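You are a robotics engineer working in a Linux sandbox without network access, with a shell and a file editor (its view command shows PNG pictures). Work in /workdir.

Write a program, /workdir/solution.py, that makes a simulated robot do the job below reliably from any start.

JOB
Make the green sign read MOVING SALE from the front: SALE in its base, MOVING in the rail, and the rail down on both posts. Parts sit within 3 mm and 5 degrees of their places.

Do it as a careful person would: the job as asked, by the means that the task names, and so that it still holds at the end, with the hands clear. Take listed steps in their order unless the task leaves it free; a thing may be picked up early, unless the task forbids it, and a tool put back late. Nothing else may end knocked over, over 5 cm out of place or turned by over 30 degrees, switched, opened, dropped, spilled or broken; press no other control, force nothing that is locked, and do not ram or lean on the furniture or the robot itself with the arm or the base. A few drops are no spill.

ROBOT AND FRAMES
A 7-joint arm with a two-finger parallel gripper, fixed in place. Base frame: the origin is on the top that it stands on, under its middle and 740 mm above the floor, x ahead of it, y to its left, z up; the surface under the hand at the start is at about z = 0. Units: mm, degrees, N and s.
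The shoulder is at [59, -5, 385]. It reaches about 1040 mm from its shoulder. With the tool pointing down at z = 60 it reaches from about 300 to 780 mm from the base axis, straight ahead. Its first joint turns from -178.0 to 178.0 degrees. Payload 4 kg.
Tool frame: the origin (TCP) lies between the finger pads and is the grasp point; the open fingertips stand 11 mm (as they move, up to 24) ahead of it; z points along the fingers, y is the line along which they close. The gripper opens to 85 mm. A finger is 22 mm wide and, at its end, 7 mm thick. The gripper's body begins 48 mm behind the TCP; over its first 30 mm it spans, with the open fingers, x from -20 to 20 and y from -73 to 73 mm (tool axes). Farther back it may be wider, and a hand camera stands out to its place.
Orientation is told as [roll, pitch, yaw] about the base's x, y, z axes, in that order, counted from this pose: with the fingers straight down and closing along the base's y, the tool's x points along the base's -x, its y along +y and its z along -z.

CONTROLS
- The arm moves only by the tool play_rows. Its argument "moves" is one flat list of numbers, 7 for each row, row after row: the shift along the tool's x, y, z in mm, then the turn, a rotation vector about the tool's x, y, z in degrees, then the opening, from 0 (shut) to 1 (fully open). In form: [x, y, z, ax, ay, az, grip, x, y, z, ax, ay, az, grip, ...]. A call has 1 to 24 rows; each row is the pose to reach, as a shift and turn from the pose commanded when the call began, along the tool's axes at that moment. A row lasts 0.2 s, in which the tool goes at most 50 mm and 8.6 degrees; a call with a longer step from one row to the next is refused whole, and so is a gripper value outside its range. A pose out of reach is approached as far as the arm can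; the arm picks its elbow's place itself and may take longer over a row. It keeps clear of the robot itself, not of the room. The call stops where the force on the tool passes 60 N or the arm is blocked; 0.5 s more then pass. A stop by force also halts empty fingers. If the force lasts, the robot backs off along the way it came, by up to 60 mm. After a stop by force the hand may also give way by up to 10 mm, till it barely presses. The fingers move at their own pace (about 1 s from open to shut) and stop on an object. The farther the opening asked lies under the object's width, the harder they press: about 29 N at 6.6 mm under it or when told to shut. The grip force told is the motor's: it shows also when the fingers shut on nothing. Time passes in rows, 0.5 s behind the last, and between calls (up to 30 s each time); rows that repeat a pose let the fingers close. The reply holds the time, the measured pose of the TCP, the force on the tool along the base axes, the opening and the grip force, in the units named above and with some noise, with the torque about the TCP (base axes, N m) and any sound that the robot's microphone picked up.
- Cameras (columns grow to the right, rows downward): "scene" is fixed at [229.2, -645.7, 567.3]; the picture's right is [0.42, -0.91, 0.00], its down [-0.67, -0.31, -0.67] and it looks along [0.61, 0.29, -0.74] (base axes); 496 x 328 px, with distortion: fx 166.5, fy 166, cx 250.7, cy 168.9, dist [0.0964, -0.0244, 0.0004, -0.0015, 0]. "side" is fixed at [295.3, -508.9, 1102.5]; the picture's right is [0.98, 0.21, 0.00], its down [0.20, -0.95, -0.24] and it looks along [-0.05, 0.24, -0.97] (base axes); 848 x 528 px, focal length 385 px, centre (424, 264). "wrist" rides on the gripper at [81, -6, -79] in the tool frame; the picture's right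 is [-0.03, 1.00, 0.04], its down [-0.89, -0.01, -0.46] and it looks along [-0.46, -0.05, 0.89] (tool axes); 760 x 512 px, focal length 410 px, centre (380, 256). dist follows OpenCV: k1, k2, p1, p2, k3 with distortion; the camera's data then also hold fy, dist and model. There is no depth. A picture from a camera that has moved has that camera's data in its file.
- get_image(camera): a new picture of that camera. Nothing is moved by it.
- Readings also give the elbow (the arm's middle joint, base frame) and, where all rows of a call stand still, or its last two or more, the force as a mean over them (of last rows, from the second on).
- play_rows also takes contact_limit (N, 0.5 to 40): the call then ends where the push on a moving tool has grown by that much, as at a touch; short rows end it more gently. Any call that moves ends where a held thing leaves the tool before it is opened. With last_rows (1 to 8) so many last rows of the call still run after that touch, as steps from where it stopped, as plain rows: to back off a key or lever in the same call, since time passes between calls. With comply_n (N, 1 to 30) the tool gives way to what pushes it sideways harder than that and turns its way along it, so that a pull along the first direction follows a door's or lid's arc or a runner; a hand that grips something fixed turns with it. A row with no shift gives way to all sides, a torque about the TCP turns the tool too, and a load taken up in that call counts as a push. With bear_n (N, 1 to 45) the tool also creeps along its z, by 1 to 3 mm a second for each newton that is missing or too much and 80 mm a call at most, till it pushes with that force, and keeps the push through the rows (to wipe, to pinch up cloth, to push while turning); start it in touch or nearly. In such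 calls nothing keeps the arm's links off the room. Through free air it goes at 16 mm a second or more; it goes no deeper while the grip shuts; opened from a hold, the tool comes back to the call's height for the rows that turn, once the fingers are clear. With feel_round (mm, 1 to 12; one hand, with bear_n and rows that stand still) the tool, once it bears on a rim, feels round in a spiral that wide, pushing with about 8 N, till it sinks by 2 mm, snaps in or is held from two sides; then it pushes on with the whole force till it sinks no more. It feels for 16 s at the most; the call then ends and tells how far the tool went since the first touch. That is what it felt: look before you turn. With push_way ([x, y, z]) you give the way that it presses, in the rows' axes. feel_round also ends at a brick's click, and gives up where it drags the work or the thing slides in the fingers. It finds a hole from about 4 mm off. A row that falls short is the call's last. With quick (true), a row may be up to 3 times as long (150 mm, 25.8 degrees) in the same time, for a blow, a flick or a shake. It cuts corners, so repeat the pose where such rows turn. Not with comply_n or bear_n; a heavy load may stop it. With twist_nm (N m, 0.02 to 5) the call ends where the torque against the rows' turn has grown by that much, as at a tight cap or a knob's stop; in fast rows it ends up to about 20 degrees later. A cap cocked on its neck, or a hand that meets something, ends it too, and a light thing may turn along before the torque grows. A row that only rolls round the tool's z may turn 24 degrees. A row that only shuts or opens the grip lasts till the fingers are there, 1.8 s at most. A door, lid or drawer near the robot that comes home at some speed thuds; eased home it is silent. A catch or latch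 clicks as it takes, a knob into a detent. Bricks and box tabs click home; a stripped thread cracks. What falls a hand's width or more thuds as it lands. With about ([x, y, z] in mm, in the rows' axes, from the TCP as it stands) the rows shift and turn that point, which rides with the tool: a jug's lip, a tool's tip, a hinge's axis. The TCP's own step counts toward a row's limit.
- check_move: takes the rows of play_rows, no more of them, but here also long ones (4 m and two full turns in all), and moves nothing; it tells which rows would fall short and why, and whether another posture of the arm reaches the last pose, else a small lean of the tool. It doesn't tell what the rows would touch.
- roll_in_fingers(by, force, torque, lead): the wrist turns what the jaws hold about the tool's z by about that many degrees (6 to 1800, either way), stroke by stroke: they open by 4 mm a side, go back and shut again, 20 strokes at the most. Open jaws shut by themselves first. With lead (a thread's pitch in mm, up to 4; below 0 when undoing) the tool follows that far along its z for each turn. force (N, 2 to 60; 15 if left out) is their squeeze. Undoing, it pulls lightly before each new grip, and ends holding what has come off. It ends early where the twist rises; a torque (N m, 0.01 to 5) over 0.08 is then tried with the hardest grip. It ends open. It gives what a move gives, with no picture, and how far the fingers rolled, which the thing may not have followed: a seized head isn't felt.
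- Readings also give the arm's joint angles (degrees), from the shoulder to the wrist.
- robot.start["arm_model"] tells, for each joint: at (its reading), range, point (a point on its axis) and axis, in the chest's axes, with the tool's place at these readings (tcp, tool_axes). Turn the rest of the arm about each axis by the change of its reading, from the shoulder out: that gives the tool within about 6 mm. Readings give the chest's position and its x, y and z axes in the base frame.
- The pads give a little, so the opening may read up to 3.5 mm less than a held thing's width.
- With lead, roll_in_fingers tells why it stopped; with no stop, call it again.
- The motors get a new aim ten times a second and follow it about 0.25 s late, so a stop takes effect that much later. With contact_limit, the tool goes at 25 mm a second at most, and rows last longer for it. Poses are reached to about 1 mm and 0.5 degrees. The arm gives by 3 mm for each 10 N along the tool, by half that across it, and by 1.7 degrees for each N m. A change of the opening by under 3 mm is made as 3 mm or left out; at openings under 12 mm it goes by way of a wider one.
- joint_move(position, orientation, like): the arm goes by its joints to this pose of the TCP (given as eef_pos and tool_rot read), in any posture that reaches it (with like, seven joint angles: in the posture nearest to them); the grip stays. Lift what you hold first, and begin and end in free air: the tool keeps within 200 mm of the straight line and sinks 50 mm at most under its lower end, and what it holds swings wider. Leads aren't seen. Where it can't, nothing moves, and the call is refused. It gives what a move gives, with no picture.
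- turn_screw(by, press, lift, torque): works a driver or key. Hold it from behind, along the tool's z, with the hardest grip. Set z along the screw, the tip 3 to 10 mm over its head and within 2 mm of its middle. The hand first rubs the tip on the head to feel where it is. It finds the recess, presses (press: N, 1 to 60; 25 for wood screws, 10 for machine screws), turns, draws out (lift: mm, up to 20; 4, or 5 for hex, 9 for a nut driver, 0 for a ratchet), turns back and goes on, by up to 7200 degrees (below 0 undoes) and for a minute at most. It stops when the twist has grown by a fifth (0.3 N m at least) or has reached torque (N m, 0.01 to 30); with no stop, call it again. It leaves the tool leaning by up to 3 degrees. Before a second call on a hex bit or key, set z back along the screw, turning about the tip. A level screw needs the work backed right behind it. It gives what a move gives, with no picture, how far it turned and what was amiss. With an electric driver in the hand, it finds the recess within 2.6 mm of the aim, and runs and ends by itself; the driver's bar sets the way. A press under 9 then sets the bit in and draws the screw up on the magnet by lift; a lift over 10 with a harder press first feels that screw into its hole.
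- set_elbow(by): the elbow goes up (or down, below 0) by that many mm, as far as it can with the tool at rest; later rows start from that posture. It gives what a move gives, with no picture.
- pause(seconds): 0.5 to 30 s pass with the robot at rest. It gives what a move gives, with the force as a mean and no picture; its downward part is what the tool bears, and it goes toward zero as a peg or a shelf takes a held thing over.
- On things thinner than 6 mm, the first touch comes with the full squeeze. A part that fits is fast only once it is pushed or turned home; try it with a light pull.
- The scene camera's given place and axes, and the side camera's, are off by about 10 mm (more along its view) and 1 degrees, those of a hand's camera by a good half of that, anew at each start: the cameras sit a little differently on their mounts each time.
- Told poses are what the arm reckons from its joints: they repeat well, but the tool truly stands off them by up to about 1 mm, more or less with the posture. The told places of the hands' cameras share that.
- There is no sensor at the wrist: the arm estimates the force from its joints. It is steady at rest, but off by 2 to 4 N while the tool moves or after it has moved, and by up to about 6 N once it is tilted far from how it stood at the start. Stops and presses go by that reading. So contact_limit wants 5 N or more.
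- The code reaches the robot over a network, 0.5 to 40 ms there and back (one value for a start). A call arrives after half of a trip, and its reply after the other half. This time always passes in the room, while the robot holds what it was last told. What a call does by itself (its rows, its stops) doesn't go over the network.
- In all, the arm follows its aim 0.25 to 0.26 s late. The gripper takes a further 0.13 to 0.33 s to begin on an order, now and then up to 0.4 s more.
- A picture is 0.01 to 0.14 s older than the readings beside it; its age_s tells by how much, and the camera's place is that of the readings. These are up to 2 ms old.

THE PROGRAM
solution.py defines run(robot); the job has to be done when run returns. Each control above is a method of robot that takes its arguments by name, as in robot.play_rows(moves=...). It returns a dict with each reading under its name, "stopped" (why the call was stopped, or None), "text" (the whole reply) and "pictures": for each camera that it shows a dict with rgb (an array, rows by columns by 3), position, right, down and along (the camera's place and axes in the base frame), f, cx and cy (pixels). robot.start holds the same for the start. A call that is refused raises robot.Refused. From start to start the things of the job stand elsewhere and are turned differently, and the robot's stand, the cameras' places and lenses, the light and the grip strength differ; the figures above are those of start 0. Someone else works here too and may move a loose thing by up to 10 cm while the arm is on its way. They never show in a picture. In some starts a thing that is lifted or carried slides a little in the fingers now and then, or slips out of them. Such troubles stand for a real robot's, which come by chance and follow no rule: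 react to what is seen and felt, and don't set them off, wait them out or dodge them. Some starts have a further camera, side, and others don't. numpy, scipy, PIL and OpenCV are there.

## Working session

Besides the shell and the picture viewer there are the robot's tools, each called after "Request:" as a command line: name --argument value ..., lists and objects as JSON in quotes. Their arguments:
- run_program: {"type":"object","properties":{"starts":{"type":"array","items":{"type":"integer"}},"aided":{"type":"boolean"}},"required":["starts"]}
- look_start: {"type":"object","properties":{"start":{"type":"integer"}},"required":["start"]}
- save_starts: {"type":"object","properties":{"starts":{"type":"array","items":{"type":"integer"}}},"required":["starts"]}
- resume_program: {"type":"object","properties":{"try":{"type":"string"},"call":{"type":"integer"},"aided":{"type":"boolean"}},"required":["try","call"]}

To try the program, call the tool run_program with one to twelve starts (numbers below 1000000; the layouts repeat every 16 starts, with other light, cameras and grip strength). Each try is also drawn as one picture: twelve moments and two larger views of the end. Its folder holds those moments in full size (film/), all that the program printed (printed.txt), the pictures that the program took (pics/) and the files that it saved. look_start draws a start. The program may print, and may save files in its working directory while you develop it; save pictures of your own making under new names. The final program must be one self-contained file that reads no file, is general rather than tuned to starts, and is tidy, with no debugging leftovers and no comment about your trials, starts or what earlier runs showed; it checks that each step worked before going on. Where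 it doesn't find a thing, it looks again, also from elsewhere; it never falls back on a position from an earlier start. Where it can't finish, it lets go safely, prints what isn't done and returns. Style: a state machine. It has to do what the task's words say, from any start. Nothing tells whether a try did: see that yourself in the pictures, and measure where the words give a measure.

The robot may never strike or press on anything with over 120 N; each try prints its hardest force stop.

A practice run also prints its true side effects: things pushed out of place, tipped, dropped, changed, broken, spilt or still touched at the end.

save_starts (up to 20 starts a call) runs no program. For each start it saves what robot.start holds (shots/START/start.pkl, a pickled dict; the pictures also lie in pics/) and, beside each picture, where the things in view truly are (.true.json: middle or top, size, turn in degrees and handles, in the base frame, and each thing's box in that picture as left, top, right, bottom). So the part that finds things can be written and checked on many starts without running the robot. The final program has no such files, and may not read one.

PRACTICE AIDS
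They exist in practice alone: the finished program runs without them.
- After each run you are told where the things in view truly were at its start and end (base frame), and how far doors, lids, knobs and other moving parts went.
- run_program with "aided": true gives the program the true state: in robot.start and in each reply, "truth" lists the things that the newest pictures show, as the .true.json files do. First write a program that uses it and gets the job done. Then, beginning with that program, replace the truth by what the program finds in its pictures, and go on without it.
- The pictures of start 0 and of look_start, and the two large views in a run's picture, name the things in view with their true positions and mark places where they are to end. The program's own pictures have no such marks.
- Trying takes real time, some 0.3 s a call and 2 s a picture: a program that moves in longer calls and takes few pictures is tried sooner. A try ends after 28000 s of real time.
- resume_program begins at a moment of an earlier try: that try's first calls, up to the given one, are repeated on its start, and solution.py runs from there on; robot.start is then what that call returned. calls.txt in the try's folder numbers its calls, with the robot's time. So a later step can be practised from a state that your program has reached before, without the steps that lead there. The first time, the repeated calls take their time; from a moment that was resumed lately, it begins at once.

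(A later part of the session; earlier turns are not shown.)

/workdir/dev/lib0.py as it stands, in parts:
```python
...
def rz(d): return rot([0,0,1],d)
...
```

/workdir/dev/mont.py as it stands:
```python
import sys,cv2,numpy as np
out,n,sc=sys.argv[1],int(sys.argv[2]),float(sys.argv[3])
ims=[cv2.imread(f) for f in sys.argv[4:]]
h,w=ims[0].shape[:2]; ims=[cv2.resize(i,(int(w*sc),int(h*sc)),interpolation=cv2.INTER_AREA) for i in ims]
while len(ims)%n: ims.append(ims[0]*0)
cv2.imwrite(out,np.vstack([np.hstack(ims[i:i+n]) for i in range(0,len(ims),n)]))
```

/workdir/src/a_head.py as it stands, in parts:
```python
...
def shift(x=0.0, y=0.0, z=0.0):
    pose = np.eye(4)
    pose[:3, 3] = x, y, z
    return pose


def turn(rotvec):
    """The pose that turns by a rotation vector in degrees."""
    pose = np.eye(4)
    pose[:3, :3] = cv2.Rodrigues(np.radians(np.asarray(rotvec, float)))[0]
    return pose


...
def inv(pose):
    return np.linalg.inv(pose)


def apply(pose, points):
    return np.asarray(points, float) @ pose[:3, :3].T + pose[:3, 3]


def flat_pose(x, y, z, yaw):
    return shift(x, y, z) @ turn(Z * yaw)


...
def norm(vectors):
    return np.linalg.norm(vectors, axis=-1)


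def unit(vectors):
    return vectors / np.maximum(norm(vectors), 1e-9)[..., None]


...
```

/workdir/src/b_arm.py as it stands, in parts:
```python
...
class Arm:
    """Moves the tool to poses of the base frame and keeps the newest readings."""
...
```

Request:
run_program --starts '[6,7,10,11,14]' --aided true

```text
start 6: the program ran to its end; ended at 79 s after 44 calls; force stops 0; side effects: none; picture: runs/008_start6/film.png
truly, at the start (base frame, mm): sign rail middle [301.0, 48.0, 5.0], turned -136.0 degrees; letter tile middle [184.0, -402.0, 41.0], turned 3.0 degrees; letter tile middle [702.0, 42.0, 41.0], turned 23.0 degrees; letter tile middle [614.0, 254.0, 41.0], turned 41.0 degrees; letter tile middle [98.0, -253.0, 41.0], turned 76.0 degrees; letter tile middle [641.0, 16.0, 41.0], turned 23.0 degrees; letter tile middle [564.0, 211.0, 41.0], turned 41.0 degrees; letter tile middle [113.0, -189.0, 41.0], turned 76.0 degrees; letter tile middle [119.0, -405.0, 41.0], turned 3.0 degrees; letter tile middle [250.0, -399.0, 41.0], turned 4.0 degrees; letter tile middle [763.0, 67.0, 41.0], turned 23.0 degrees; tile rack middle [184.0, -402.0, 5.0], turned -177.0 degrees; tile rack middle [105.0, -221.0, 5.0], turned -104.0 degrees
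truly, at the end (base frame, mm): sign rail middle [301.0, 48.0, 5.0], turned -136.0 degrees; letter tile middle [184.0, -402.0, 41.0], turned 3.0 degrees; letter tile middle [702.0, 42.0, 41.0], turned 23.0 degrees; letter tile middle [614.0, 254.0, 41.0], turned 41.0 degrees; letter tile middle [98.0, -253.0, 41.0], turned 76.0 degrees; letter tile middle [641.0, 16.0, 41.0], turned 23.0 degrees; letter tile middle [564.0, 211.0, 41.0], turned 41.0 degrees; letter tile middle [113.0, -189.0, 41.0], turned 76.0 degrees; letter tile middle [119.0, -405.0, 41.0], turned 3.0 degrees; letter tile middle [418.0, -334.0, 0.0], turned -30.0 degrees; letter tile middle [763.0, 67.0, 41.0], turned 23.0 degrees; tile rack middle [184.0, -402.0, 5.0], turned -177.0 degrees; sign base middle [402.0, -58.0, 63.0], turned -135.0 degrees; tile rack middle [105.0, -221.0, 5.0], turned -104.0 degrees
!grip 64.3 [-0.09 -0.11 -0.1 ] [0.2 0.1 0.2] [-0.4, -1.7, -0.9] 12.1 [-64.9, 47.0, -0.2, 107.6, 0.0, 25.6, 68.7] None
.4]
tool_rot: [-25.0, 0.2, 150.2]
force: [1.2, 0.5, -0.4]
mean force: [1.23, 0.45, -0.5]
wrist_torque: [0.14, 0.1, 0.04]
finger_gap: 85.2
grip_force: 0.1
joint angles: [-66.4, 59.4, -16.9, 87.7, -10.9, 45.8, 34.8]
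elbow: [198.9, -332.8, 601.1]
joints allow a turn about the tool's z of: [250.0, -190.0]
chest position: [0.1, 0.1, 384.9]
chest axes: [[1.0, 0.0, 0.0], [0.0, 1.0, 0.0], [0.0, 0.0, 1.0]] dict_keys(['stopped', 'text', 'time_s', 'eef_pos', 'tool_rot', 'force', 'mean force', 'wrist_torque', 'finger_gap', 'grip_force', 'joint angles', 'elbow', "joints allow a turn about the tool's z of", 'chest position', 'chest axes', 'truth', 'pictures'])
[{'name': 'letter tile', 'centre': [418.0, -334.0, 0.0], 'size': [50.0, 12.0, 74.0], 'yaw': -30.0, 'tilt': 90, 'foot_top_z': [-6.0, 6.0]}]
real 68 s cpu 1 s

start 7: the program ran to its end; ended at 44 s after 21 calls; force stops 0; side effects: none; picture: runs/008_start7/film.png
truly, at the start (base frame, mm): sign rail middle [324.0, 163.0, 9.0], turned -136.0 degrees; letter tile middle [428.0, -189.0, 45.0], turned 57.0 degrees; letter tile middle [708.0, 300.0, 45.0], turned 43.0 degrees; letter tile middle [558.0, 418.0, 45.0], turned 78.0 degrees; letter tile middle [232.0, -208.0, 45.0], turned 56.0 degrees; letter tile middle [660.0, 255.0, 45.0], turned 43.0 degrees; letter tile middle [544.0, 354.0, 45.0], turned 78.0 degrees; letter tile middle [269.0, -154.0, 45.0], turned 53.0 degrees; letter tile middle [393.0, -244.0, 45.0], turned 57.0 degrees; letter tile middle [464.0, -134.0, 45.0], turned 57.0 degrees; letter tile middle [755.0, 345.0, 45.0], turned 43.0 degrees; tile rack middle [551.0, 386.0, 9.0], turned -102.0 degrees; sign base middle [441.0, 75.0, 67.0], turned -129.0 degrees; tile rack middle [708.0, 300.0, 9.0], turned -137.0 degrees
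truly, at the end (base frame, mm): sign rail middle [324.0, 163.0, 9.0], turned -136.0 degrees; letter tile middle [428.0, -189.0, 45.0], turned 57.0 degrees; letter tile middle [708.0, 300.0, 45.0], turned 43.0 degrees; letter tile middle [558.0, 418.0, 45.0], turned 78.0 degrees; letter tile middle [232.0, -208.0, 45.0], turned 56.0 degrees; letter tile middle [660.0, 255.0, 45.0], turned 43.0 degrees; letter tile middle [544.0, 354.0, 45.0], turned 78.0 degrees; letter tile middle [269.0, -154.0, 45.0], turned 53.0 degrees; letter tile middle [393.0, -244.0, 45.0], turned 57.0 degrees; letter tile middle [464.0, -134.0, 45.0], turned 57.0 degrees; letter tile middle [755.0, 345.0, 45.0], turned 43.0 degrees; sign base middle [441.0, 75.0, 67.0], turned -129.0 degrees; tile rack middle [428.0, -189.0, 9.0], turned -123.0 degrees; tile rack middle [251.0, -181.0, 9.0], turned -124.0 degrees; tile rack middle [551.0, 386.0, 9.0], turned -102.0 degrees; tile rack middle [708.0, 300.0, 9.0], turned -137.0 degrees
real 35 s cpu 1 s

start 10: the program ran to its end; ended at 54 s after 22 calls; force stops 0; side effects: none; picture: runs/008_start10/film.png
truly, at the start (base frame, mm): sign rail middle [337.0, -131.0, 4.0], turned -31.0 degrees; letter tile middle [819.0, -109.0, 38.0], turned 131.0 degrees; letter tile middle [291.0, 382.0, 38.0], turned 135.0 degrees; letter tile middle [166.0, 214.0, 38.0], turned 143.0 degrees; letter tile middle [634.0, -301.0, 38.0], turned 122.0 degrees; letter tile middle [336.0, 338.0, 38.0], turned 135.0 degrees; letter tile middle [216.0, 176.0, 38.0], turned 147.0 degrees; letter tile middle [600.0, -248.0, 38.0], turned 122.0 degrees; letter tile middle [860.0, -156.0, 38.0], turned -52.0 degrees; letter tile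 middle [777.0, -62.0, 38.0], turned 133.0 degrees; letter tile middle [247.0, 426.0, 38.0], turned -44.0 degrees; sign base middle [474.0, 30.0, 59.0], turned -38.0 degrees; tile rack middle [819.0, -109.0, 4.0], turned -49.0 degrees; tile rack middle [617.0, -275.0, 4.0], turned -58.0 degrees; tile rack middle [191.0, 195.0, 4.0], turned -37.0 degrees
truly, at the end (base frame, mm): sign rail middle [337.0, -131.0, 4.0], turned -31.0 degrees; letter tile middle [819.0, -109.0, 38.0], turned 131.0 degrees; letter tile middle [291.0, 382.0, 38.0], turned 135.0 degrees; letter tile middle [166.0, 214.0, 38.0], turned 143.0 degrees; letter tile middle [634.0, -301.0, 38.0], turned 122.0 degrees; letter tile middle [336.0, 338.0, 38.0], turned 135.0 degrees; letter tile middle [216.0, 176.0, 38.0], turned 147.0 degrees; letter tile middle [600.0, -248.0, 38.0], turned 122.0 degrees; letter tile middle [860.0, -156.0, 38.0], turned -52.0 degrees; letter tile middle [777.0, -62.0, 38.0], turned 133.0 degrees; letter tile middle [247.0, 426.0, 38.0], turned -44.0 degrees; sign base middle [474.0, 30.0, 59.0], turned -38.0 degrees; tile rack middle [617.0, -275.0, 4.0], turned -58.0 degrees; tile rack middle [819.0, -109.0, 4.0], turned -49.0 degrees; tile rack middle [191.0, 195.0, 4.0], turned -37.0 degrees
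real 42 s cpu 0 s

start 11: the program ran to its end; ended at 43 s after 22 calls; force stops 0; side effects: none; picture: runs/008_start11/film.png
truly, at the start (base frame, mm): sign rail middle [89.0, 339.0, 9.0], turned -91.0 degrees; letter tile middle [434.0, -66.0, 45.0], turned 75.0 degrees; letter tile middle [475.0, 604.0, 45.0], turned 77.0 degrees; letter tile middle [264.0, 709.0, 45.0], turned 120.0 degrees; letter tile middle [322.0, -53.0, 45.0], turned 83.0 degrees; letter tile middle [460.0, 540.0, 45.0], turned 77.0 degrees; letter tile middle [292.0, 650.0, 45.0], turned 116.0 degrees; letter tile middle [331.0, 13.0, 45.0], turned -101.0 degrees; letter tile middle [417.0, -129.0, 45.0], turned 75.0 degrees; letter tile middle [452.0, -3.0, 45.0], turned 75.0 degrees; letter tile middle [490.0, 668.0, 45.0], turned 77.0 degrees; sign base middle [313.0, 302.0, 68.0], turned -91.0 degrees; tile rack middle [278.0, 679.0, 9.0], turned -64.0 degrees
truly, at the end (base frame, mm): sign rail middle [89.0, 339.0, 9.0], turned -91.0 degrees; letter tile middle [434.0, -66.0, 45.0], turned 75.0 degrees; letter tile middle [475.0, 604.0, 45.0], turned 77.0 degrees; letter tile middle [264.0, 709.0, 45.0], turned 120.0 degrees; letter tile middle [322.0, -53.0, 45.0], turned 83.0 degrees; letter tile middle [460.0, 540.0, 45.0], turned 77.0 degrees; letter tile middle [292.0, 650.0, 45.0], turned 116.0 degrees; letter tile middle [331.0, 13.0, 45.0], turned -101.0 degrees; letter tile middle [417.0, -129.0, 45.0], turned 75.0 degrees; letter tile middle [452.0, -3.0, 45.0], turned 75.0 degrees; letter tile middle [490.0, 668.0, 45.0], turned 77.0 degrees; sign base middle [313.0, 302.0, 68.0], turned -91.0 degrees; tile rack middle [327.0,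 -20.0, 9.0], turned -97.0 degrees; tile rack middle [434.0, -66.0, 9.0], turned -105.0 degrees; tile rack middle [475.0, 604.0, 9.0], turned -103.0 degrees
real 34 s cpu 0 s

start 14: the program ran to its end; ended at 45 s after 21 calls; force stops 0; side effects: none; picture: runs/008_start14/film.png
truly, at the start (base frame, mm): sign rail middle [211.0, 211.0, 2.0], turned -96.0 degrees; letter tile middle [389.0, -296.0, 35.0], turned 76.0 degrees; letter tile middle [402.0, 471.0, 35.0], turned 109.0 degrees; letter tile middle [310.0, 447.0, 35.0], turned -104.0 degrees; letter tile middle [201.0, -241.0, 35.0], turned -129.0 degrees; letter tile middle [424.0, 414.0, 35.0], turned 111.0 degrees; letter tile middle [292.0, 389.0, 35.0], turned 73.0 degrees; letter tile middle [240.0, -194.0, 35.0], turned 49.0 degrees; letter tile middle [374.0, -355.0, 35.0], turned 76.0 degrees; letter tile middle [404.0, -236.0, 35.0], turned 76.0 degrees; letter tile middle [380.0, 528.0, 35.0], turned 111.0 degrees; sign base middle [323.0, 114.0, 56.0], turned -102.0 degrees; tile rack middle [389.0, -296.0, 2.0], turned -104.0 degrees; tile rack middle [220.0, -218.0, 2.0], turned -130.0 degrees
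truly, at the end (base frame, mm): sign rail middle [211.0, 211.0, 2.0], turned -96.0 degrees; letter tile middle [389.0, -296.0, 35.0], turned 76.0 degrees; letter tile middle [402.0, 471.0, 35.0], turned 109.0 degrees; letter tile middle [310.0, 447.0, 35.0], turned -104.0 degrees; letter tile middle [201.0, -241.0, 35.0], turned -129.0 degrees; letter tile middle [424.0, 414.0, 35.0], turned 111.0 degrees; letter tile middle [292.0, 389.0, 35.0], turned 73.0 degrees; letter tile middle [240.0, -194.0, 35.0], turned 49.0 degrees; letter tile middle [374.0, -355.0, 35.0], turned 76.0 degrees; letter tile middle [404.0, -236.0, 35.0], turned 76.0 degrees; letter tile middle [380.0, 528.0, 35.0], turned 111.0 degrees; sign base middle [323.0, 114.0, 56.0], turned -102.0 degrees; tile rack middle [220.0, -218.0, 2.0], turned -130.0 degrees; tile rack middle [389.0, -296.0, 2.0], turned -104.0 degrees; tile rack middle [301.0, 418.0, 2.0], turned -107.0 degrees
real 36 s cpu 0 s
```

```bash
cd /workdir; ls runs/008_start6/pics/*wrist.png | xargs -n1 basename | tr '\n' ' '; python3 dev/mont.py m.png 2 1 $(ls runs/008_start6/pics/*wrist.png | sed -n '3p;11p;15p;16p')
```

```text
000_wrist.png 003_wrist.png 005_wrist.png 008_wrist.png 010_wrist.png 016_wrist.png 020_wrist.png 024_wrist.png 028_wrist.png 032_wrist.png 035_wrist.png 044_wrist.png 051_wrist.png 052_wrist.png 054_wrist.png 056_wrist.png 
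```

View /workdir/m.png

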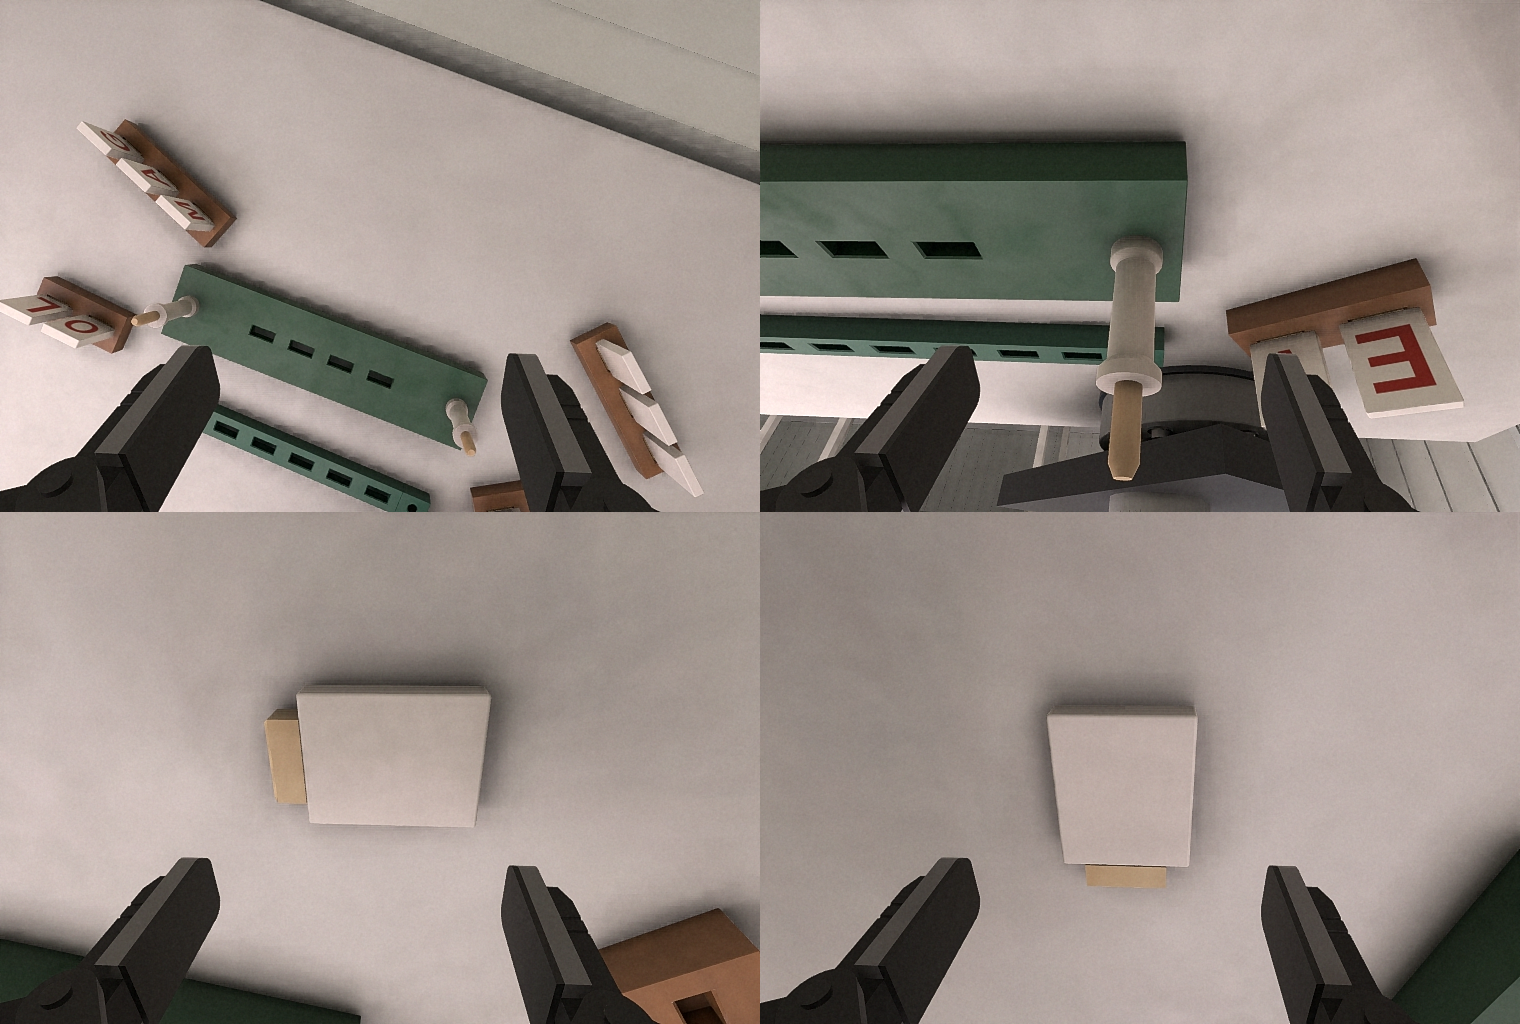

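```bash
cd /workdir; cat > /tmp/t.py <<'E'
exec(open('dev/lib0.py').read())
import json
def cam(f): return {k:np.array(v) for k,v in json.load(open(f)).items()}
def ray(c,u,v): return c['along']+(u+.5-c['cx'])/c['f']*c['right']+(v+.5-c['cy'])/c['f']*c['down']
def hit(c,u,v,z,n=np.array([0,0,1.])):
    d=ray(c,u,v); return c['position']+d*(z-c['position']@n)/(d@n)
c=cam('runs/008_start6/pics/054_wrist.json'); R=rz(-30); o=np.array([418,-334,0])
print('tile',[R.T@(hit(c,u,v-512,z)-o) for u,v,z in [(297,693,6),(490,695,6),(475,827,6),(309,823,6),(265,720,5),(275,802,5),(306,803,5)]])
c=cam('runs/008_start6/pics/035_wrist.json'); R=rz(-135); o=np.array([402,-58,-6]); n=R[:,1]
print('post',[R.T@(hit(c,u-760,v,o@n,n)-o) for u,v in [(1111,260),(1163,260),(1108,345),(1154,345),(1098,368),(1097,382),(1162,382),(1113,390),(1144,390),(1108,462),(1141,462),(1113,478),(1134,478)]])
c=cam('runs/004_start0/pics/007_wrist.json'); R=rz(-92); o=np.array([348,-312,0])
for z in (28,30): print('slot',[R.T@(hit(c,110+u/3,225+v/3,z-dz)-o) for u,v,dz in [(48,50,0),(78,157,0),(353,171,0),(340,62,0),(64,55,1.5),(88,148,1.5),(348,160,1.5),(330,63,1.5),(510,71,0),(803,192,0)]])
c=cam('runs/004_start0/pics/012_wrist.json'); R=rz(-87); o=np.array([200,-349,0])
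print('rail',[R.T@(hit(c,240+u/3,225+(v-300)/3,22-dz)-o) for u,v,dz in [(111,435,0),(128,531,0),(386,523,0),(381,426,0),(123,437,1.5),(138,522,1.5),(376,513,1.5),(574,470,0),(693,470,0),(583,466,1.5),(684,466,1.5),(797,344,0),(780,570,0)]])
a=cv2.imread('runs/008_start6/pics/056_wrist.png')
cv2.imwrite('m.png',cv2.convertScaleAbs(cv2.resize(np.hstack([a[335:512,70:235],a[335:512,490:640]]),None,fx=4,fy=4,interpolation=cv2.INTER_CUBIC),alpha=2))
E
python3 /tmp/t.py
```

```text
tile [array([30.82, 33.67,  6.  ]), array([ 31.1 , -26.68,   6.  ]), array([-17.54, -27.16,   6.  ]), array([-18.11,  33.65,   6.  ]), array([21.3 , 45.52,  5.  ]), array([-10.1 ,  45.81,   5.  ]), array([-10.14,  34.35,   5.  ])]
post [array([166.33,   0.  ,  27.04]), array([195.36,  -0.  ,  26.25]), array([169.8 ,  -0.  ,  78.93]), array([191.59,  -0.  ,  78.17]), array([166.38,  -0.  ,  90.51]), array([166.69,  -0.  ,  97.04]), array([195.55,  -0.  ,  95.96]), array([174.14,  -0.  , 100.36]), array([187.73,  -0.  ,  99.85]), array([174.77,  -0.  , 128.91]), array([187.7 ,  -0.  , 128.36]), array([177.24,  -0.  , 134.34]), array([185.27,   0.  , 134.  ])]
slot [array([-98.59,   5.09,  28.  ]), array([-98.92,  -8.7 ,  28.  ]), array([-66.6 ,  -9.73,  28.  ]), array([-65.72,   4.34,  28.  ]), array([-98.02,   3.77,  26.5 ]), array([-98.49,  -8.33,  26.5 ]), array([-67.66,  -9.15,  26.5 ]), array([-67.59,   3.45,  26.5 ]), array([-46.77,   3.66,  28.  ]), array([-14.26, -11.14,  28.  ])]
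slot [array([-97.12,   6.06,  30.  ]), array([-97.44,  -7.5 ,  30.  ]), array([-65.65,  -8.52,  30.  ]), array([-64.79,   5.32,  30.  ]), array([-96.57,   4.75,  28.5 ]), array([-97.03,  -7.16,  28.5 ]), array([-66.7 ,  -7.96,  28.5 ]), array([-66.63,   4.44,  28.5 ]), array([-46.15,   4.65,  30.  ]), array([-14.18,  -9.91,  30.  ])]
rail [array([120.8 ,   6.04,  22.  ]), array([120.22,  -7.64,  22.  ]), array([152.53,  -8.28,  22.  ]), array([153.24,   5.29,  22.  ]), array([121.65,   4.88,  20.5 ]), array([121.17,  -7.34,  20.5 ]), array([151.24,  -7.72,  20.5 ]), array([175.69,  -2.07,  22.  ]), array([189.72,  -2.9 ,  22.  ]), array([176.86,  -2.48,  20.5 ]), array([188.89,  -3.19,  20.5 ]), array([200.98,  12.87,  22.  ]), array([200.58, -17.91,  22.  ])]
```

View /workdir/m.png

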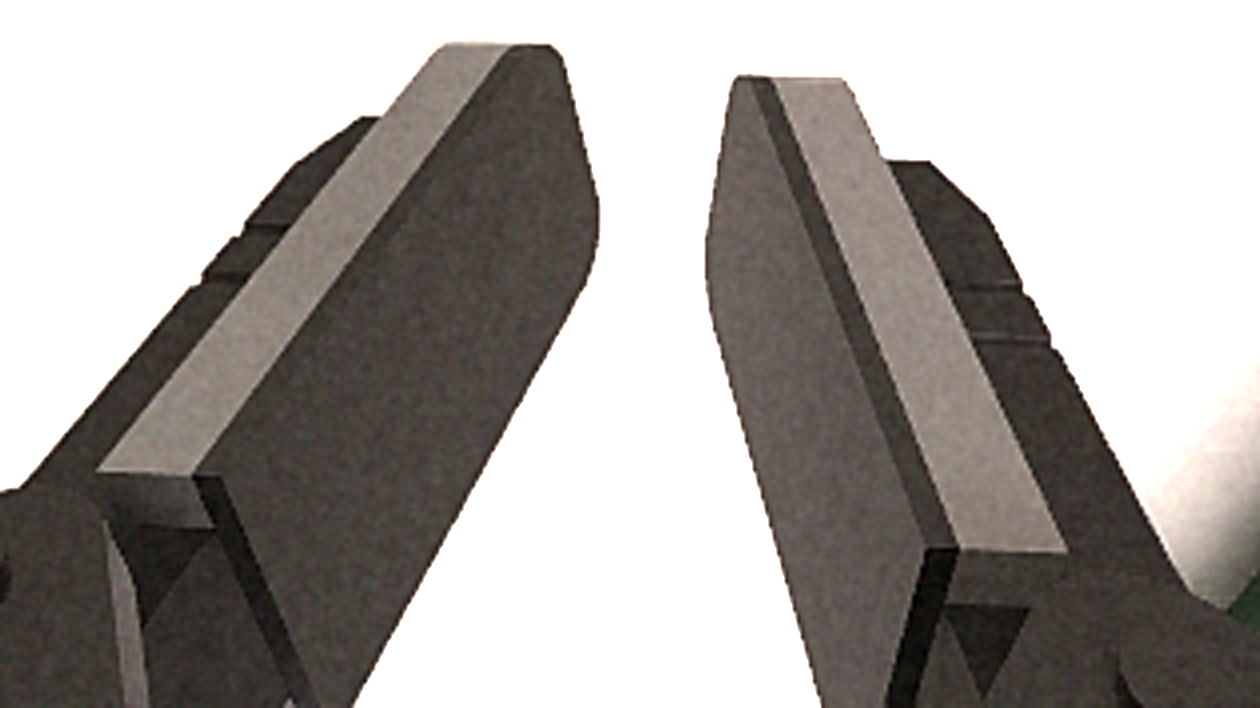

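```bash
cd /workdir; cat > src/c_shapes.py <<'E'
# ---------------------------------------------------------------- shapes
# Sizes at scale 1; all parts share one scale, which is measured. A part's origin is the middle of its
# underside, a tile's the middle of its shoulder. x runs along the part and the front faces -y.

BASE_SIZE = (430.0, 100.0, 30.0)
RAIL_SIZE = (420.0, 34.0, 22.0)
TILE_SIZE = (50.0, 12.0, 62.0)
TENON_SIZE = (32.0, 11.0, 12.0)
RACK_CELL = (66.0, 56.0, 22.0)
SLOT_PITCH, SLOT_LENGTH, SLOT_WIDTH, CHAMFER = 56.0, 34.0, 13.0, 1.2
POST_X, POST_RADIUS, POST_SHOULDER, PIN_RADIUS, PIN_TOP = 195.0, 15.0, 102.0, 6.5, 139.0


class Shape:
    """Boxes that hide what lies behind them, and points along the edges that a camera can find."""

    def __init__(self, paint=None, size=None, slots=()):
        self.paint, self.size, self.slots = paint, size, slots
        self.boxes = np.zeros((0, 2, 3))
        self.edges = np.zeros(0, [("point", float, 3), ("along", float, 3), ("face", float, 3), ("flank", float, 3),
                                  ("depth", float), ("contrast", float), ("sharp", bool), ("outline", bool)])

    def add_edge(self, start, end, face, flank, spacing, depth=0.0, contrast=0.0, sharp=True, outline=False):
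        """An edge between two faces, given by their normals. `contrast` is +1 if it gets lighter towards the flank."""
        start, end = np.array(start, float), np.array(end, float)
        count = max(3, int(norm(end - start) / spacing))
        rows = [(start + (end - start) * part, unit(end - start), face, flank, depth, contrast, sharp, outline)
                for part in np.arange(1, count + 1) / (count + 1)]
        self.edges = np.append(self.edges, np.array(rows, self.edges.dtype))

    def add_box(self, size, x=0.0, y=0.0, z=0.0, spacing=None, standing=True):
        """A box with the middle of its underside at x, y, z. Of a standing box only the top edges are sharp."""
        half = np.array(size) / 2.0
        middle = np.array([x, y, z + half[2]])
        self.boxes = np.append(self.boxes, [[middle - half, middle + half]], axis=0)
        if spacing is None:
            return
        for face, flank in itertools.combinations([Z, X, -X, Y, -Y, -Z], 2):
            if face @ flank == 0:
                centre, reach = middle + (face + flank) * half, np.cross(face, flank) * half
                self.add_edge(centre - reach, centre + reach, face, flank, spacing, depth=abs(flank @ size),
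                              sharp=face[2] > 0 or not standing, outline=True)

    def add_mouths(self):
        half = np.array([SLOT_LENGTH, SLOT_WIDTH, 0.0]) / 2.0
        for x, inward in itertools.product(self.slots, [X, -X, Y, -Y]):
            centre, reach = [x, 0.0, self.size[2] - CHAMFER] - inward * half, np.cross(Z, inward) * half
            self.add_edge(centre - reach, centre + reach, unit(Z + inward), inward, 4.0, contrast=-1.0)


def slot_row(count, pitch):
    return (np.arange(count) - (count - 1) / 2.0) * pitch


def base_shape():
    shape = Shape("green", BASE_SIZE, slot_row(4, SLOT_PITCH))
    shape.add_box(BASE_SIZE, spacing=7.0)
    shape.add_mouths()
    for x in (-POST_X, POST_X):
        shape.add_box((2 * POST_RADIUS, 2 * POST_RADIUS, POST_SHOULDER), x)
        shape.add_box((2 * PIN_RADIUS, 2 * PIN_RADIUS, PIN_TOP), x)
    return shape


def rail_shape():
    shape = Shape("green", RAIL_SIZE, slot_row(6, SLOT_PITCH))
    shape.add_box(RAIL_SIZE, spacing=6.0)
    shape.add_mouths()
    return shape


def rack_shape(count):
    shape = Shape("wood", (count * RACK_CELL[0], *RACK_CELL[1:]), slot_row(count, RACK_CELL[0]))
    shape.add_box(shape.size, spacing=5.0)
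    return shape


def tile_shape():
    shape = Shape("ivory", TILE_SIZE)
    shape.add_box(TILE_SIZE, spacing=2.0, standing=False)
    shape.add_box(TENON_SIZE, z=-TENON_SIZE[2])
    return shape


def fingertip(gap):
    """How far the fingertips stand ahead of the TCP."""
    return np.interp(gap, [0.0, 12.0, 25.0, 35.0, 50.0, 65.0, 85.0], [24.3, 24.2, 23.5, 22.6, 20.4, 17.1, 11.0])


def finger_shape(gap, rubber=1.5, thick=7.5, length=37.5):
    """The two finger pads, in the tool frame."""
    shape, tip = Shape(), fingertip(gap)
    for side in (-1.0, 1.0):
        inner, seam, outer = side * (gap / 2.0 + np.array([0.0, rubber, thick]))
        out = side * Y
        shape.add_edge((-11, inner, tip - 30), (-11, inner, tip - 4), -out, -X, 1.5, contrast=1.0)
        shape.add_edge((-7, inner, tip), (7, inner, tip), -out, Z, 1.5, contrast=1.0)
        shape.add_edge((11, seam, tip), (11, outer, tip), X, Z, 1.0, contrast=1.0)
        shape.add_edge((11, seam, tip - length), (11, outer, tip - length), X, -Z, 1.0, contrast=-1.0)
        shape.add_edge((11, seam, tip - length), (11, seam, tip - 2), X, -out, 2.0, contrast=-1.0)
        shape.add_edge((11, outer, tip - length), (11, outer, tip - 14), X, out, 2.0, contrast=-1.0)
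    return shape


def hand_boxes(gap):
    """Boxes round the pads, the fingers, the gripper's body, the hand camera and the wrist, in the tool frame."""
    half, tip = gap / 2.0, fingertip(gap)
    one_side = [[(-11, half, tip - 38), (11, half + 8, tip)],
                [(-9, half + 7, tip - 38), (9, half + 17, tip - 8)],
                [(-14, half + 1, tip - 56), (14, half + 27, tip - 36)],
                [(-20, half + 3, -85), (20, min(75, half + 52), tip - 52)]]
    other_side = [[(low[0], -high[1], low[2]), (high[0], -low[1], high[2])] for low, high in one_side]
    body = [[(-20, -40, -80), (20, 40, -48)], [(-42, -66, -150), (42, 66, -78)],
            [(-100, -48, -330), (48, 48, -150)], [(40, -28, -130), (112, 28, -66)]]
    return np.array(one_side + other_side + body, float)


class Body:
    """A shape at a pose. A holder lists the tile in each of its slots."""

    def __init__(self, shape, pose, scale=1.0):
        self.shape, self.pose, self.scale = shape, pose, scale
        self.tiles = [None] * len(shape.slots)

    def seat(self, slot):
        """The pose of a tile that stands in a slot and faces the front."""
        return self.pose @ shift(self.shape.slots[slot] * self.scale, 0.0, self.shape.size[2] * self.scale)

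    def boxes(self):
        """The boxes of the body and of its tiles, in its own frame."""
        width, thick, height = TILE_SIZE
        tiles = [[(x - width / 2, -thick / 2 - 1, self.shape.size[2]), (x + width / 2, thick / 2 + 1, self.shape.size[2] + height)]
                 for x, tile in zip(self.shape.slots, self.tiles) if tile]
        return np.concatenate([self.shape.boxes, np.reshape(tiles, (-1, 2, 3))]) * self.scale


def hidden(eye, points, pose, boxes):
    """Which points lie behind any of the boxes, seen from the eye."""
    back = inv(pose)
    eye = apply(back, eye)
    rays = apply(back, points) - eye
    rays = np.where(np.abs(rays) < 1e-9, 1e-9, rays)
    cuts = (boxes[None] - eye) / rays[:, None, None, :]
    enter, leave = cuts.min(axis=2).max(axis=2), cuts.max(axis=2).min(axis=2)
    return ((enter < leave) & (enter > 0.0) & (enter < 1.0 - 0.8 / norm(rays)[:, None])).any(axis=1)


E
cat > src/d_vision.py <<'E'
# ---------------------------------------------------------------- seeing

def camera_pose(picture):
    pose = shift(*picture["position"])
    axes = np.column_stack([picture["right"], picture["down"], picture["along"]])
    pose[:3, :3] = Rotation.from_matrix(axes).as_matrix()
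    return pose


def sample(image, pixels):
    """The image's values at pixel places of any array shape."""
    flat = pixels.reshape(len(pixels), -1, 2).astype(np.float32)
    values = cv2.remap(image, flat, None, cv2.INTER_LINEAR, borderMode=cv2.BORDER_REPLICATE)
    return values.reshape(pixels.shape[:-1] + image.shape[2:])


def ramp(values, low, high):
    return np.clip((values - low) / (high - low), 0.0, 1.0)


class Eye:
    """The wrist camera: where it truly sits on the hand, and its colour cast."""

    def __init__(self, arm):
        self.arm = arm
        self.told_mount = inv(arm.pose) @ camera_pose(arm.robot.start["pictures"]["wrist"])
        self.mount = self.told_mount
        self.white = np.ones(3, np.float32)

    def look(self):
        return View(self, self.arm.robot.get_image(camera="wrist")["pictures"]["wrist"], self.arm.gap)


class View:
    """One picture of the wrist camera."""

    def __init__(self, eye, picture, gap):
        self.eye, self.gap = eye, gap
        self.tool = camera_pose(picture) @ inv(eye.told_mount)
        self.focal, self.centre = picture["f"], np.array([picture["cx"], picture["cy"]]) - 0.5
        self.image = cv2.GaussianBlur(np.asarray(picture["rgb"], np.float32), (0, 0), 0.7)
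        self.limits = np.array(self.image.shape[1::-1])
        self.masks = {}

    @property
    def pose(self):
        return self.tool @ self.eye.mount

    def project(self, points):
        local = apply(inv(self.pose), points)
        return self.centre + self.focal * local[..., :2] / np.maximum(local[..., 2:], 1.0)

    def rays(self, pixels):
        flat = (np.asarray(pixels, float) - self.centre) / self.focal
        return np.concatenate([flat, np.ones_like(flat[..., :1])], axis=-1) @ self.pose[:3, :3].T

    def shows(self, points, bodies=(), margin=3.0):
        """Which points are in the picture and not behind the hand, grown by `margin`, or one of the bodies."""
        pixels, eye = self.project(points), self.pose[:3, 3]
        seen = ((pixels > 4.0) & (pixels < self.limits - 5.0)).all(axis=1)
        solids = [(body.pose, body.boxes()) for body in bodies]
        if margin is not None:
            solids.append((self.tool, hand_boxes(self.gap)[:8] + np.array([[-margin], [margin]])))
        for pose, boxes in solids:
            seen[seen] = ~hidden(eye, points[seen], pose, boxes)
        return seen

    def mask(self, paint):
        """How well each pixel matches a paint, from 0 to 1."""
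        if not self.masks:
            red, green, blue = np.moveaxis(np.log(self.image / self.eye.white + 4.0), 2, 0)
            self.masks = {"green": ramp(green - red, 0.14, 0.30),
                          "wood": ramp(red - green, 0.12, 0.26) * ramp(green - blue, 0.02, 0.14),
                          "red": ramp(red - green, 0.15, 0.7)}
        return self.masks[paint]


class Trace:
    """The edge points of one body that a view shows, and where the picture has them."""

    def __init__(self, view, body, others, outline, margin=3.0):
        self.view, self.body = view, body
        edges = body.shape.edges
        points = edges["point"] * body.scale
        sight = unit(apply(inv(body.pose), view.pose[:3, 3]) - points)
        face, flank = (sight * edges["face"]).sum(axis=1), (sight * edges["flank"]).sum(axis=1)
        pixels = self.pixels_of(points)
        along = unit(self.pixels_of(points + edges["along"]) - pixels)
        normal = along[:, ::-1] * [1.0, -1.0]
        outward = edges["flank"] + edges["face"] if outline else np.cross(edges["face"], np.cross(edges["flank"], edges["face"]))
        normal *= np.sign(((self.pixels_of(points + outward) - pixels) * normal).sum(axis=1))[:, None]
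        if outline:
            keep = edges["outline"] & ((face > 0) != (flank > 0))
        else:
            foot = self.pixels_of(points - edges["face"] * edges["depth"][:, None])
            width = np.abs(((foot - pixels) * normal).sum(axis=1))
            keep = edges["sharp"] & (face > 0.05) & ~((flank > 0) & (width > 0.5) & (width < 4.0))
        keep[keep] = view.shows(apply(body.pose, points[keep]), {body, *others}, margin)
        self.edges, self.pixels, self.along, self.normal = edges[keep], pixels[keep], along[keep], normal[keep]
        self.found = self.pixels
        self.valid = np.zeros(len(self.pixels), bool)

    def pixels_of(self, points):
        return self.view.project(apply(self.body.pose, points))

    def profiles(self, image, reach):
        across, beside = np.arange(-reach, reach + 1.0), np.array([-1.5, 0.0, 1.5])
        pixels = (self.pixels[:, None, None] + self.normal[:, None, None] * across[:, None, None]
                  + self.along[:, None, None] * beside[:, None])
        return sample(image, pixels).mean(axis=2)

    def take_peaks(self, strength, least):
        reach = strength.shape[1] // 2
        left, middle, right = strength[:, :-2], strength[:, 1:-1], strength[:, 2:]
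        offsets = np.arange(1.0 - reach, reach)
        peaks = middle * (middle >= left) * (middle > right) * (middle > least)
        best = np.arange(len(peaks)), np.argmax(peaks * np.exp(-(offsets / reach) ** 2), axis=1)
        bend = np.minimum(left[best] + right[best] - 2.0 * middle[best], -1e-6)
        offset = offsets[best[1]] + np.clip(0.5 * (left[best] - right[best]) / bend, -0.5, 0.5)
        self.found, self.valid = self.pixels + self.normal * offset[:, None], peaks[best] > 0

    def find_outline(self, reach):
        """Look for the end of the body's paint within `reach` pixels."""
        if len(self.pixels):
            paint = self.profiles(self.view.mask(self.body.shape.paint), reach + 3)
            self.take_peaks((paint[:, :-4] + paint[:, 1:-3] - paint[:, 3:-1] - paint[:, 4:]) / 2.0, 0.4)
        return self

    def find_edges(self, reach):
        """Look for a step in brightness or colour within `reach` pixels."""
        if len(self.pixels):
            colours = self.profiles(self.view.image, reach + 2)
            steps = (colours[:, 2:] - colours[:, :-2]) / 2.0
            contrast = self.edges["contrast"][:, None]
            self.take_peaks(np.where(contrast == 0, norm(steps) / np.sqrt(3.0), steps.mean(axis=2) * contrast), 2.0)
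        return self

    def errors(self):
        pixels = self.pixels_of(self.edges["point"] * self.body.scale)
        return ((pixels - self.found) * self.normal).sum(axis=1)[self.valid]


def adjust(place, values, spreads, traces, tolerance):
    """Robust least squares: the values, each near zero by its spread, with which `place` best fits the traces."""
    spreads = np.asarray(spreads, float)

    def errors(trial):
        place(trial)
        return np.concatenate([trace.errors() for trace in traces])

    now = errors(values)
    slopes = np.column_stack([(errors(values + 0.01 * step) - now) / 0.01 for step in np.eye(len(values))])
    change = np.zeros(len(values))
    for loosen in (4.0, 2.0, 1.0, 1.0, 1.0):
        weights = 0.3 / (1.0 + ((now + slopes @ change) / (tolerance * loosen)) ** 2) ** 2
        weighted = slopes.T * weights
        change = -np.linalg.solve(weighted @ slopes + np.diag(spreads ** -2), weighted @ now + values / spreads ** 2)
    place(values + change)
    return values + change


def agreement(traces, tolerance):
    """The share of the edge points in view that were found where they belong."""
    good = sum(np.count_nonzero(np.abs(trace.errors()) < tolerance) for trace in traces)
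    return good / max(sum(len(trace.pixels) for trace in traces), 30)


def nudged(pose, values):
    return pose @ shift(*values[:3]) @ turn(values[3:6])


E
cat > dev/off.py <<'E'
"""offline helpers"""
import pickle,glob,json,sys,os,time
for _f in sorted(glob.glob('/workdir/src/*.py')): exec(compile(open(_f).read(),_f,'exec'))
np.set_printoptions(precision=2, suppress=True, linewidth=170)
def load(run):
    L=pickle.load(open(f'{run}/log.pkl','rb')); files={c:sorted(glob.glob(f'{run}/pics/*_{c}.png'),key=lambda f:int(os.path.basename(f).split('_')[0])) for c in('wrist','scene','side')}
    for n,kw,r in L:
        if isinstance(r,dict):
            for c,p in r['pictures'].items():
                if p.get('png') is not None: p['rgb']=cv2.imdecode(p['png'],1)[:,:,::-1]
                elif files[c]: p['file']=files[c].pop(0); p['rgb']=cv2.imread(p['file'])[:,:,::-1]
    return L
def views_of(run):
    L=load(run)
    class R: start=L[0][2]
    arm=Arm(R); eye=Eye(arm); V=[]; gap=85; T={}
    for n,kw,r in L:
        if not isinstance(r,dict): continue
        gap=r.get('finger_gap',gap)
        if n=='get_image' and 'wrist' in r['pictures']:
            V.append(View(eye,r['pictures']['wrist'],gap)); V[-1].truth=r.get('truth')
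        if len(V)<=8:
            for t in r.get('truth',[]): T[(t['name'],round(t['centre'][0]/5),round(t['centre'][1]/5))]=t
    return eye,V,list(T.values())
def draw(view,traces,k=1,img=None):
    im=cv2.resize(np.clip(view.image[:,:,::-1],0,255).astype(np.uint8),None,fx=k,fy=k,interpolation=cv2.INTER_CUBIC) if img is None else img
    for t in traces:
        if t.view is not view: continue
        px=t.pixels_of(t.edges['point']*t.body.scale); e=np.abs(((px-t.found)*t.normal).sum(1))
        for p,v,ee in zip(px,t.valid,e):
            cv2.circle(im,tuple(int(round(((c+.5)*k-.5)*8)) for c in p),7,(0,255,255) if v and ee<1 else (0,0,255),-1,cv2.LINE_AA,3)
    return im
def mont(ims,n,out='/workdir/m.png',sc=1):
    ims=[cv2.resize(i,None,fx=sc,fy=sc,interpolation=cv2.INTER_AREA) for i in ims]
    while len(ims)%n: ims.append(ims[0]*0)
    cv2.imwrite(out,np.vstack([np.hstack(ims[i:i+n]) for i in range(0,len(ims),n)]))
E
cat > /tmp/t.py <<'E'
exec(open('/workdir/dev/off.py').read())
def truebody(T,name,shape,s):
    t=[t for t in T if t['name']==name][0]; return Body(shape,flat_pose(*t['centre'][:2],t['foot_top_z'][0],t['yaw']),s),t
for run in ['007_start1','008_start6','008_start7','008_start10','008_start11','008_start14']:
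    eye,V,T=views_of('runs/'+run); V=V[:10]
    s=[t for t in T if t['name']=='sign base'][0]['size'][0]/430
    base,tb=truebody(T,'sign base',base_shape(),s); rail,tr=truebody(T,'sign rail',rail_shape(),s)
    m=np.median(np.concatenate([v.image[100:300].reshape(-1,3) for v in V[:4]]),0); eye.white=m/m.mean()
    b0,r0=base.pose,rail.pose; fs=finger_shape(85.1); F=[Body(fs,v.tool) for v in V]
    E0=[b.shape.edges['point'].copy() for b in (base,rail)]; F0=fs.edges['point'].copy(); tools=[v.tool for v in V]
    def place(x):
        eye.mount=nudged(eye.told_mount,x[:6])
        base.pose=b0@flat_pose(x[6],x[7],x[12],x[8]); rail.pose=r0@flat_pose(x[9],x[10],x[12],x[11]); base.scale=rail.scale=s+x[13]/100
        for i,(b,e0) in enumerate(zip((base,rail),E0)):
            e=e0.copy(); mo=b.shape.edges['contrast']<0; top=e0[:,2]>15
            if i==0: e[top,2]+=x[14]
            c=b.shape.slots[np.abs(e0[:,:1]-b.shape.slots).argmin(1)]; fl=b.shape.edges['flank']
            e[mo,0]+=c[mo]/56*x[15]-fl[mo,0]*x[16]/2; e[mo,1]-=fl[mo,1]*x[17]/2; e[mo,2]-=x[18]
            e[~mo,1]+=fl[~mo,1]*x[19+i]/2
            b.shape.edges['point']=e
        f=F0.copy(); sg=np.sign(f[:,1]); ay=np.abs(F0[:,1])
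        f[np.isclose(ay,42.55+1.5),1]+=(sg*x[21])[np.isclose(ay,42.55+1.5)]; f[np.isclose(ay,42.55+7.5),1]+=(sg*x[22])[np.isclose(ay,42.55+7.5)]
        f[np.isclose(F0[:,2],11-37.5),2]-=x[23]; f[:,1]+=sg*x[24]; f[:,0]+=x[25]; f[:,2]+=x[26]; f[:,1]+=x[27]; f[:,0]*=1+x[28]/11; fs.edges['point']=f
        for i,v in enumerate(V): v.tool=F[i].pose=shift(*x[29+3*i:32+3*i])@tools[i]
    sp=[5]*3+[1]*3+[10,10,3]*2+[5,.1]+[3]*7+[1]*3+[.5,2,2,2,.3]+[.4]*(3*len(V)); x=np.zeros(len(sp))
    for reach in (30,15,8):
        tr_=[Trace(v,b,[base,rail],True).find_outline(reach) for v in V for b in (base,rail)]+[Trace(v,f,[],False,None).find_edges(reach) for v,f in zip(V,F)]
        x=adjust(place,x,np.r_[sp[:14],np.full(len(sp)-14,.01)],tr_,reach/4)
    for reach in (5,3,3,2):
        tr_=[Trace(v,b,[base,rail],False).find_edges(reach) for v in V for b in (base,rail)]+[Trace(v,f,[],False,None).find_edges(reach) for v,f in zip(V,F)]
        x=adjust(place,x,sp,tr_,.8)
    print(run,'mount',x[:6],'pose',x[6:14],'agree %.2f %.2f'%(agreement(tr_[:2*len(V)],.7),agreement(tr_[2*len(V):],.7)))
    print('    H,pitch,len,wid,ch,bw,rw',x[14:21],'finger',x[21:29],'arm %.2f'%x[29:].std())
    if run=='008_start6': mont([draw(V[i],tr_) for i in (1,4,5,8)],2)
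E
python3 /tmp/t.py
```

```text
007_start1 mount [ 0.68  6.26  8.87  0.31 -0.17 -0.32] pose [-0.2  -0.12  0.31 -0.75 -0.5   0.49 -0.82 -0.04] agree 0.91 0.69
    H,pitch,len,wid,ch,bw,rw [0. 0. 0. 0. 0. 0. 0.] finger [0. 0. 0. 0. 0. 0. 0. 0.] arm 0.13
008_start6 mount [-2.5   2.62  5.37 -0.78  1.31  0.52] pose [-3.4   1.27  0.   -4.53  1.37 -0.52 -1.2  -0.02] agree 0.46 0.10
    H,pitch,len,wid,ch,bw,rw [0. 0. 0. 0. 0. 0. 0.] finger [0. 0. 0. 0. 0. 0. 0. 0.] arm 0.18
008_start7 mount [-5.3   3.55  1.15 -0.29 -0.22 -0.01] pose [ 0.76  0.04  0.17  0.56 -0.12 -0.01 -3.82 -0.02] agree 0.91 0.55
    H,pitch,len,wid,ch,bw,rw [0. 0. 0. 0. 0. 0. 0.] finger [0. 0. 0. 0. 0. 0. 0. 0.] arm 0.15
008_start10 mount [-1.56  4.73 -6.54 -0.71 -0.13  0.39] pose [-0.4   0.54  0.3   0.67  0.03 -0.36 -3.77 -0.04] agree 0.92 0.56
    H,pitch,len,wid,ch,bw,rw [0. 0. 0. 0. 0. 0. 0.] finger [0. 0. 0. 0. 0. 0. 0. 0.] arm 0.22
008_start11 mount [-5.08 -1.76 -8.97  0.5  -0.26  0.09] pose [-0.03 -1.04  0.2   0.12 -1.51 -0.23 -0.1  -0.06] agree 0.88 0.72
    H,pitch,len,wid,ch,bw,rw [0. 0. 0. 0. 0. 0. 0.] finger [0. 0. 0. 0. 0. 0. 0. 0.] arm 0.12
008_start14 mount [-2.28  2.77 -5.3   0.38 -0.47 -0.28] pose [ 0.36  0.28  0.25  0.02 -0.05  0.14 -0.07 -0.06] agree 0.89 0.72
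    H,pitch,len,wid,ch,bw,rw [0. 0. 0. 0. 0. 0. 0.] finger [0. 0. 0. 0. 0. 0. 0. 0.] arm 0.10
```

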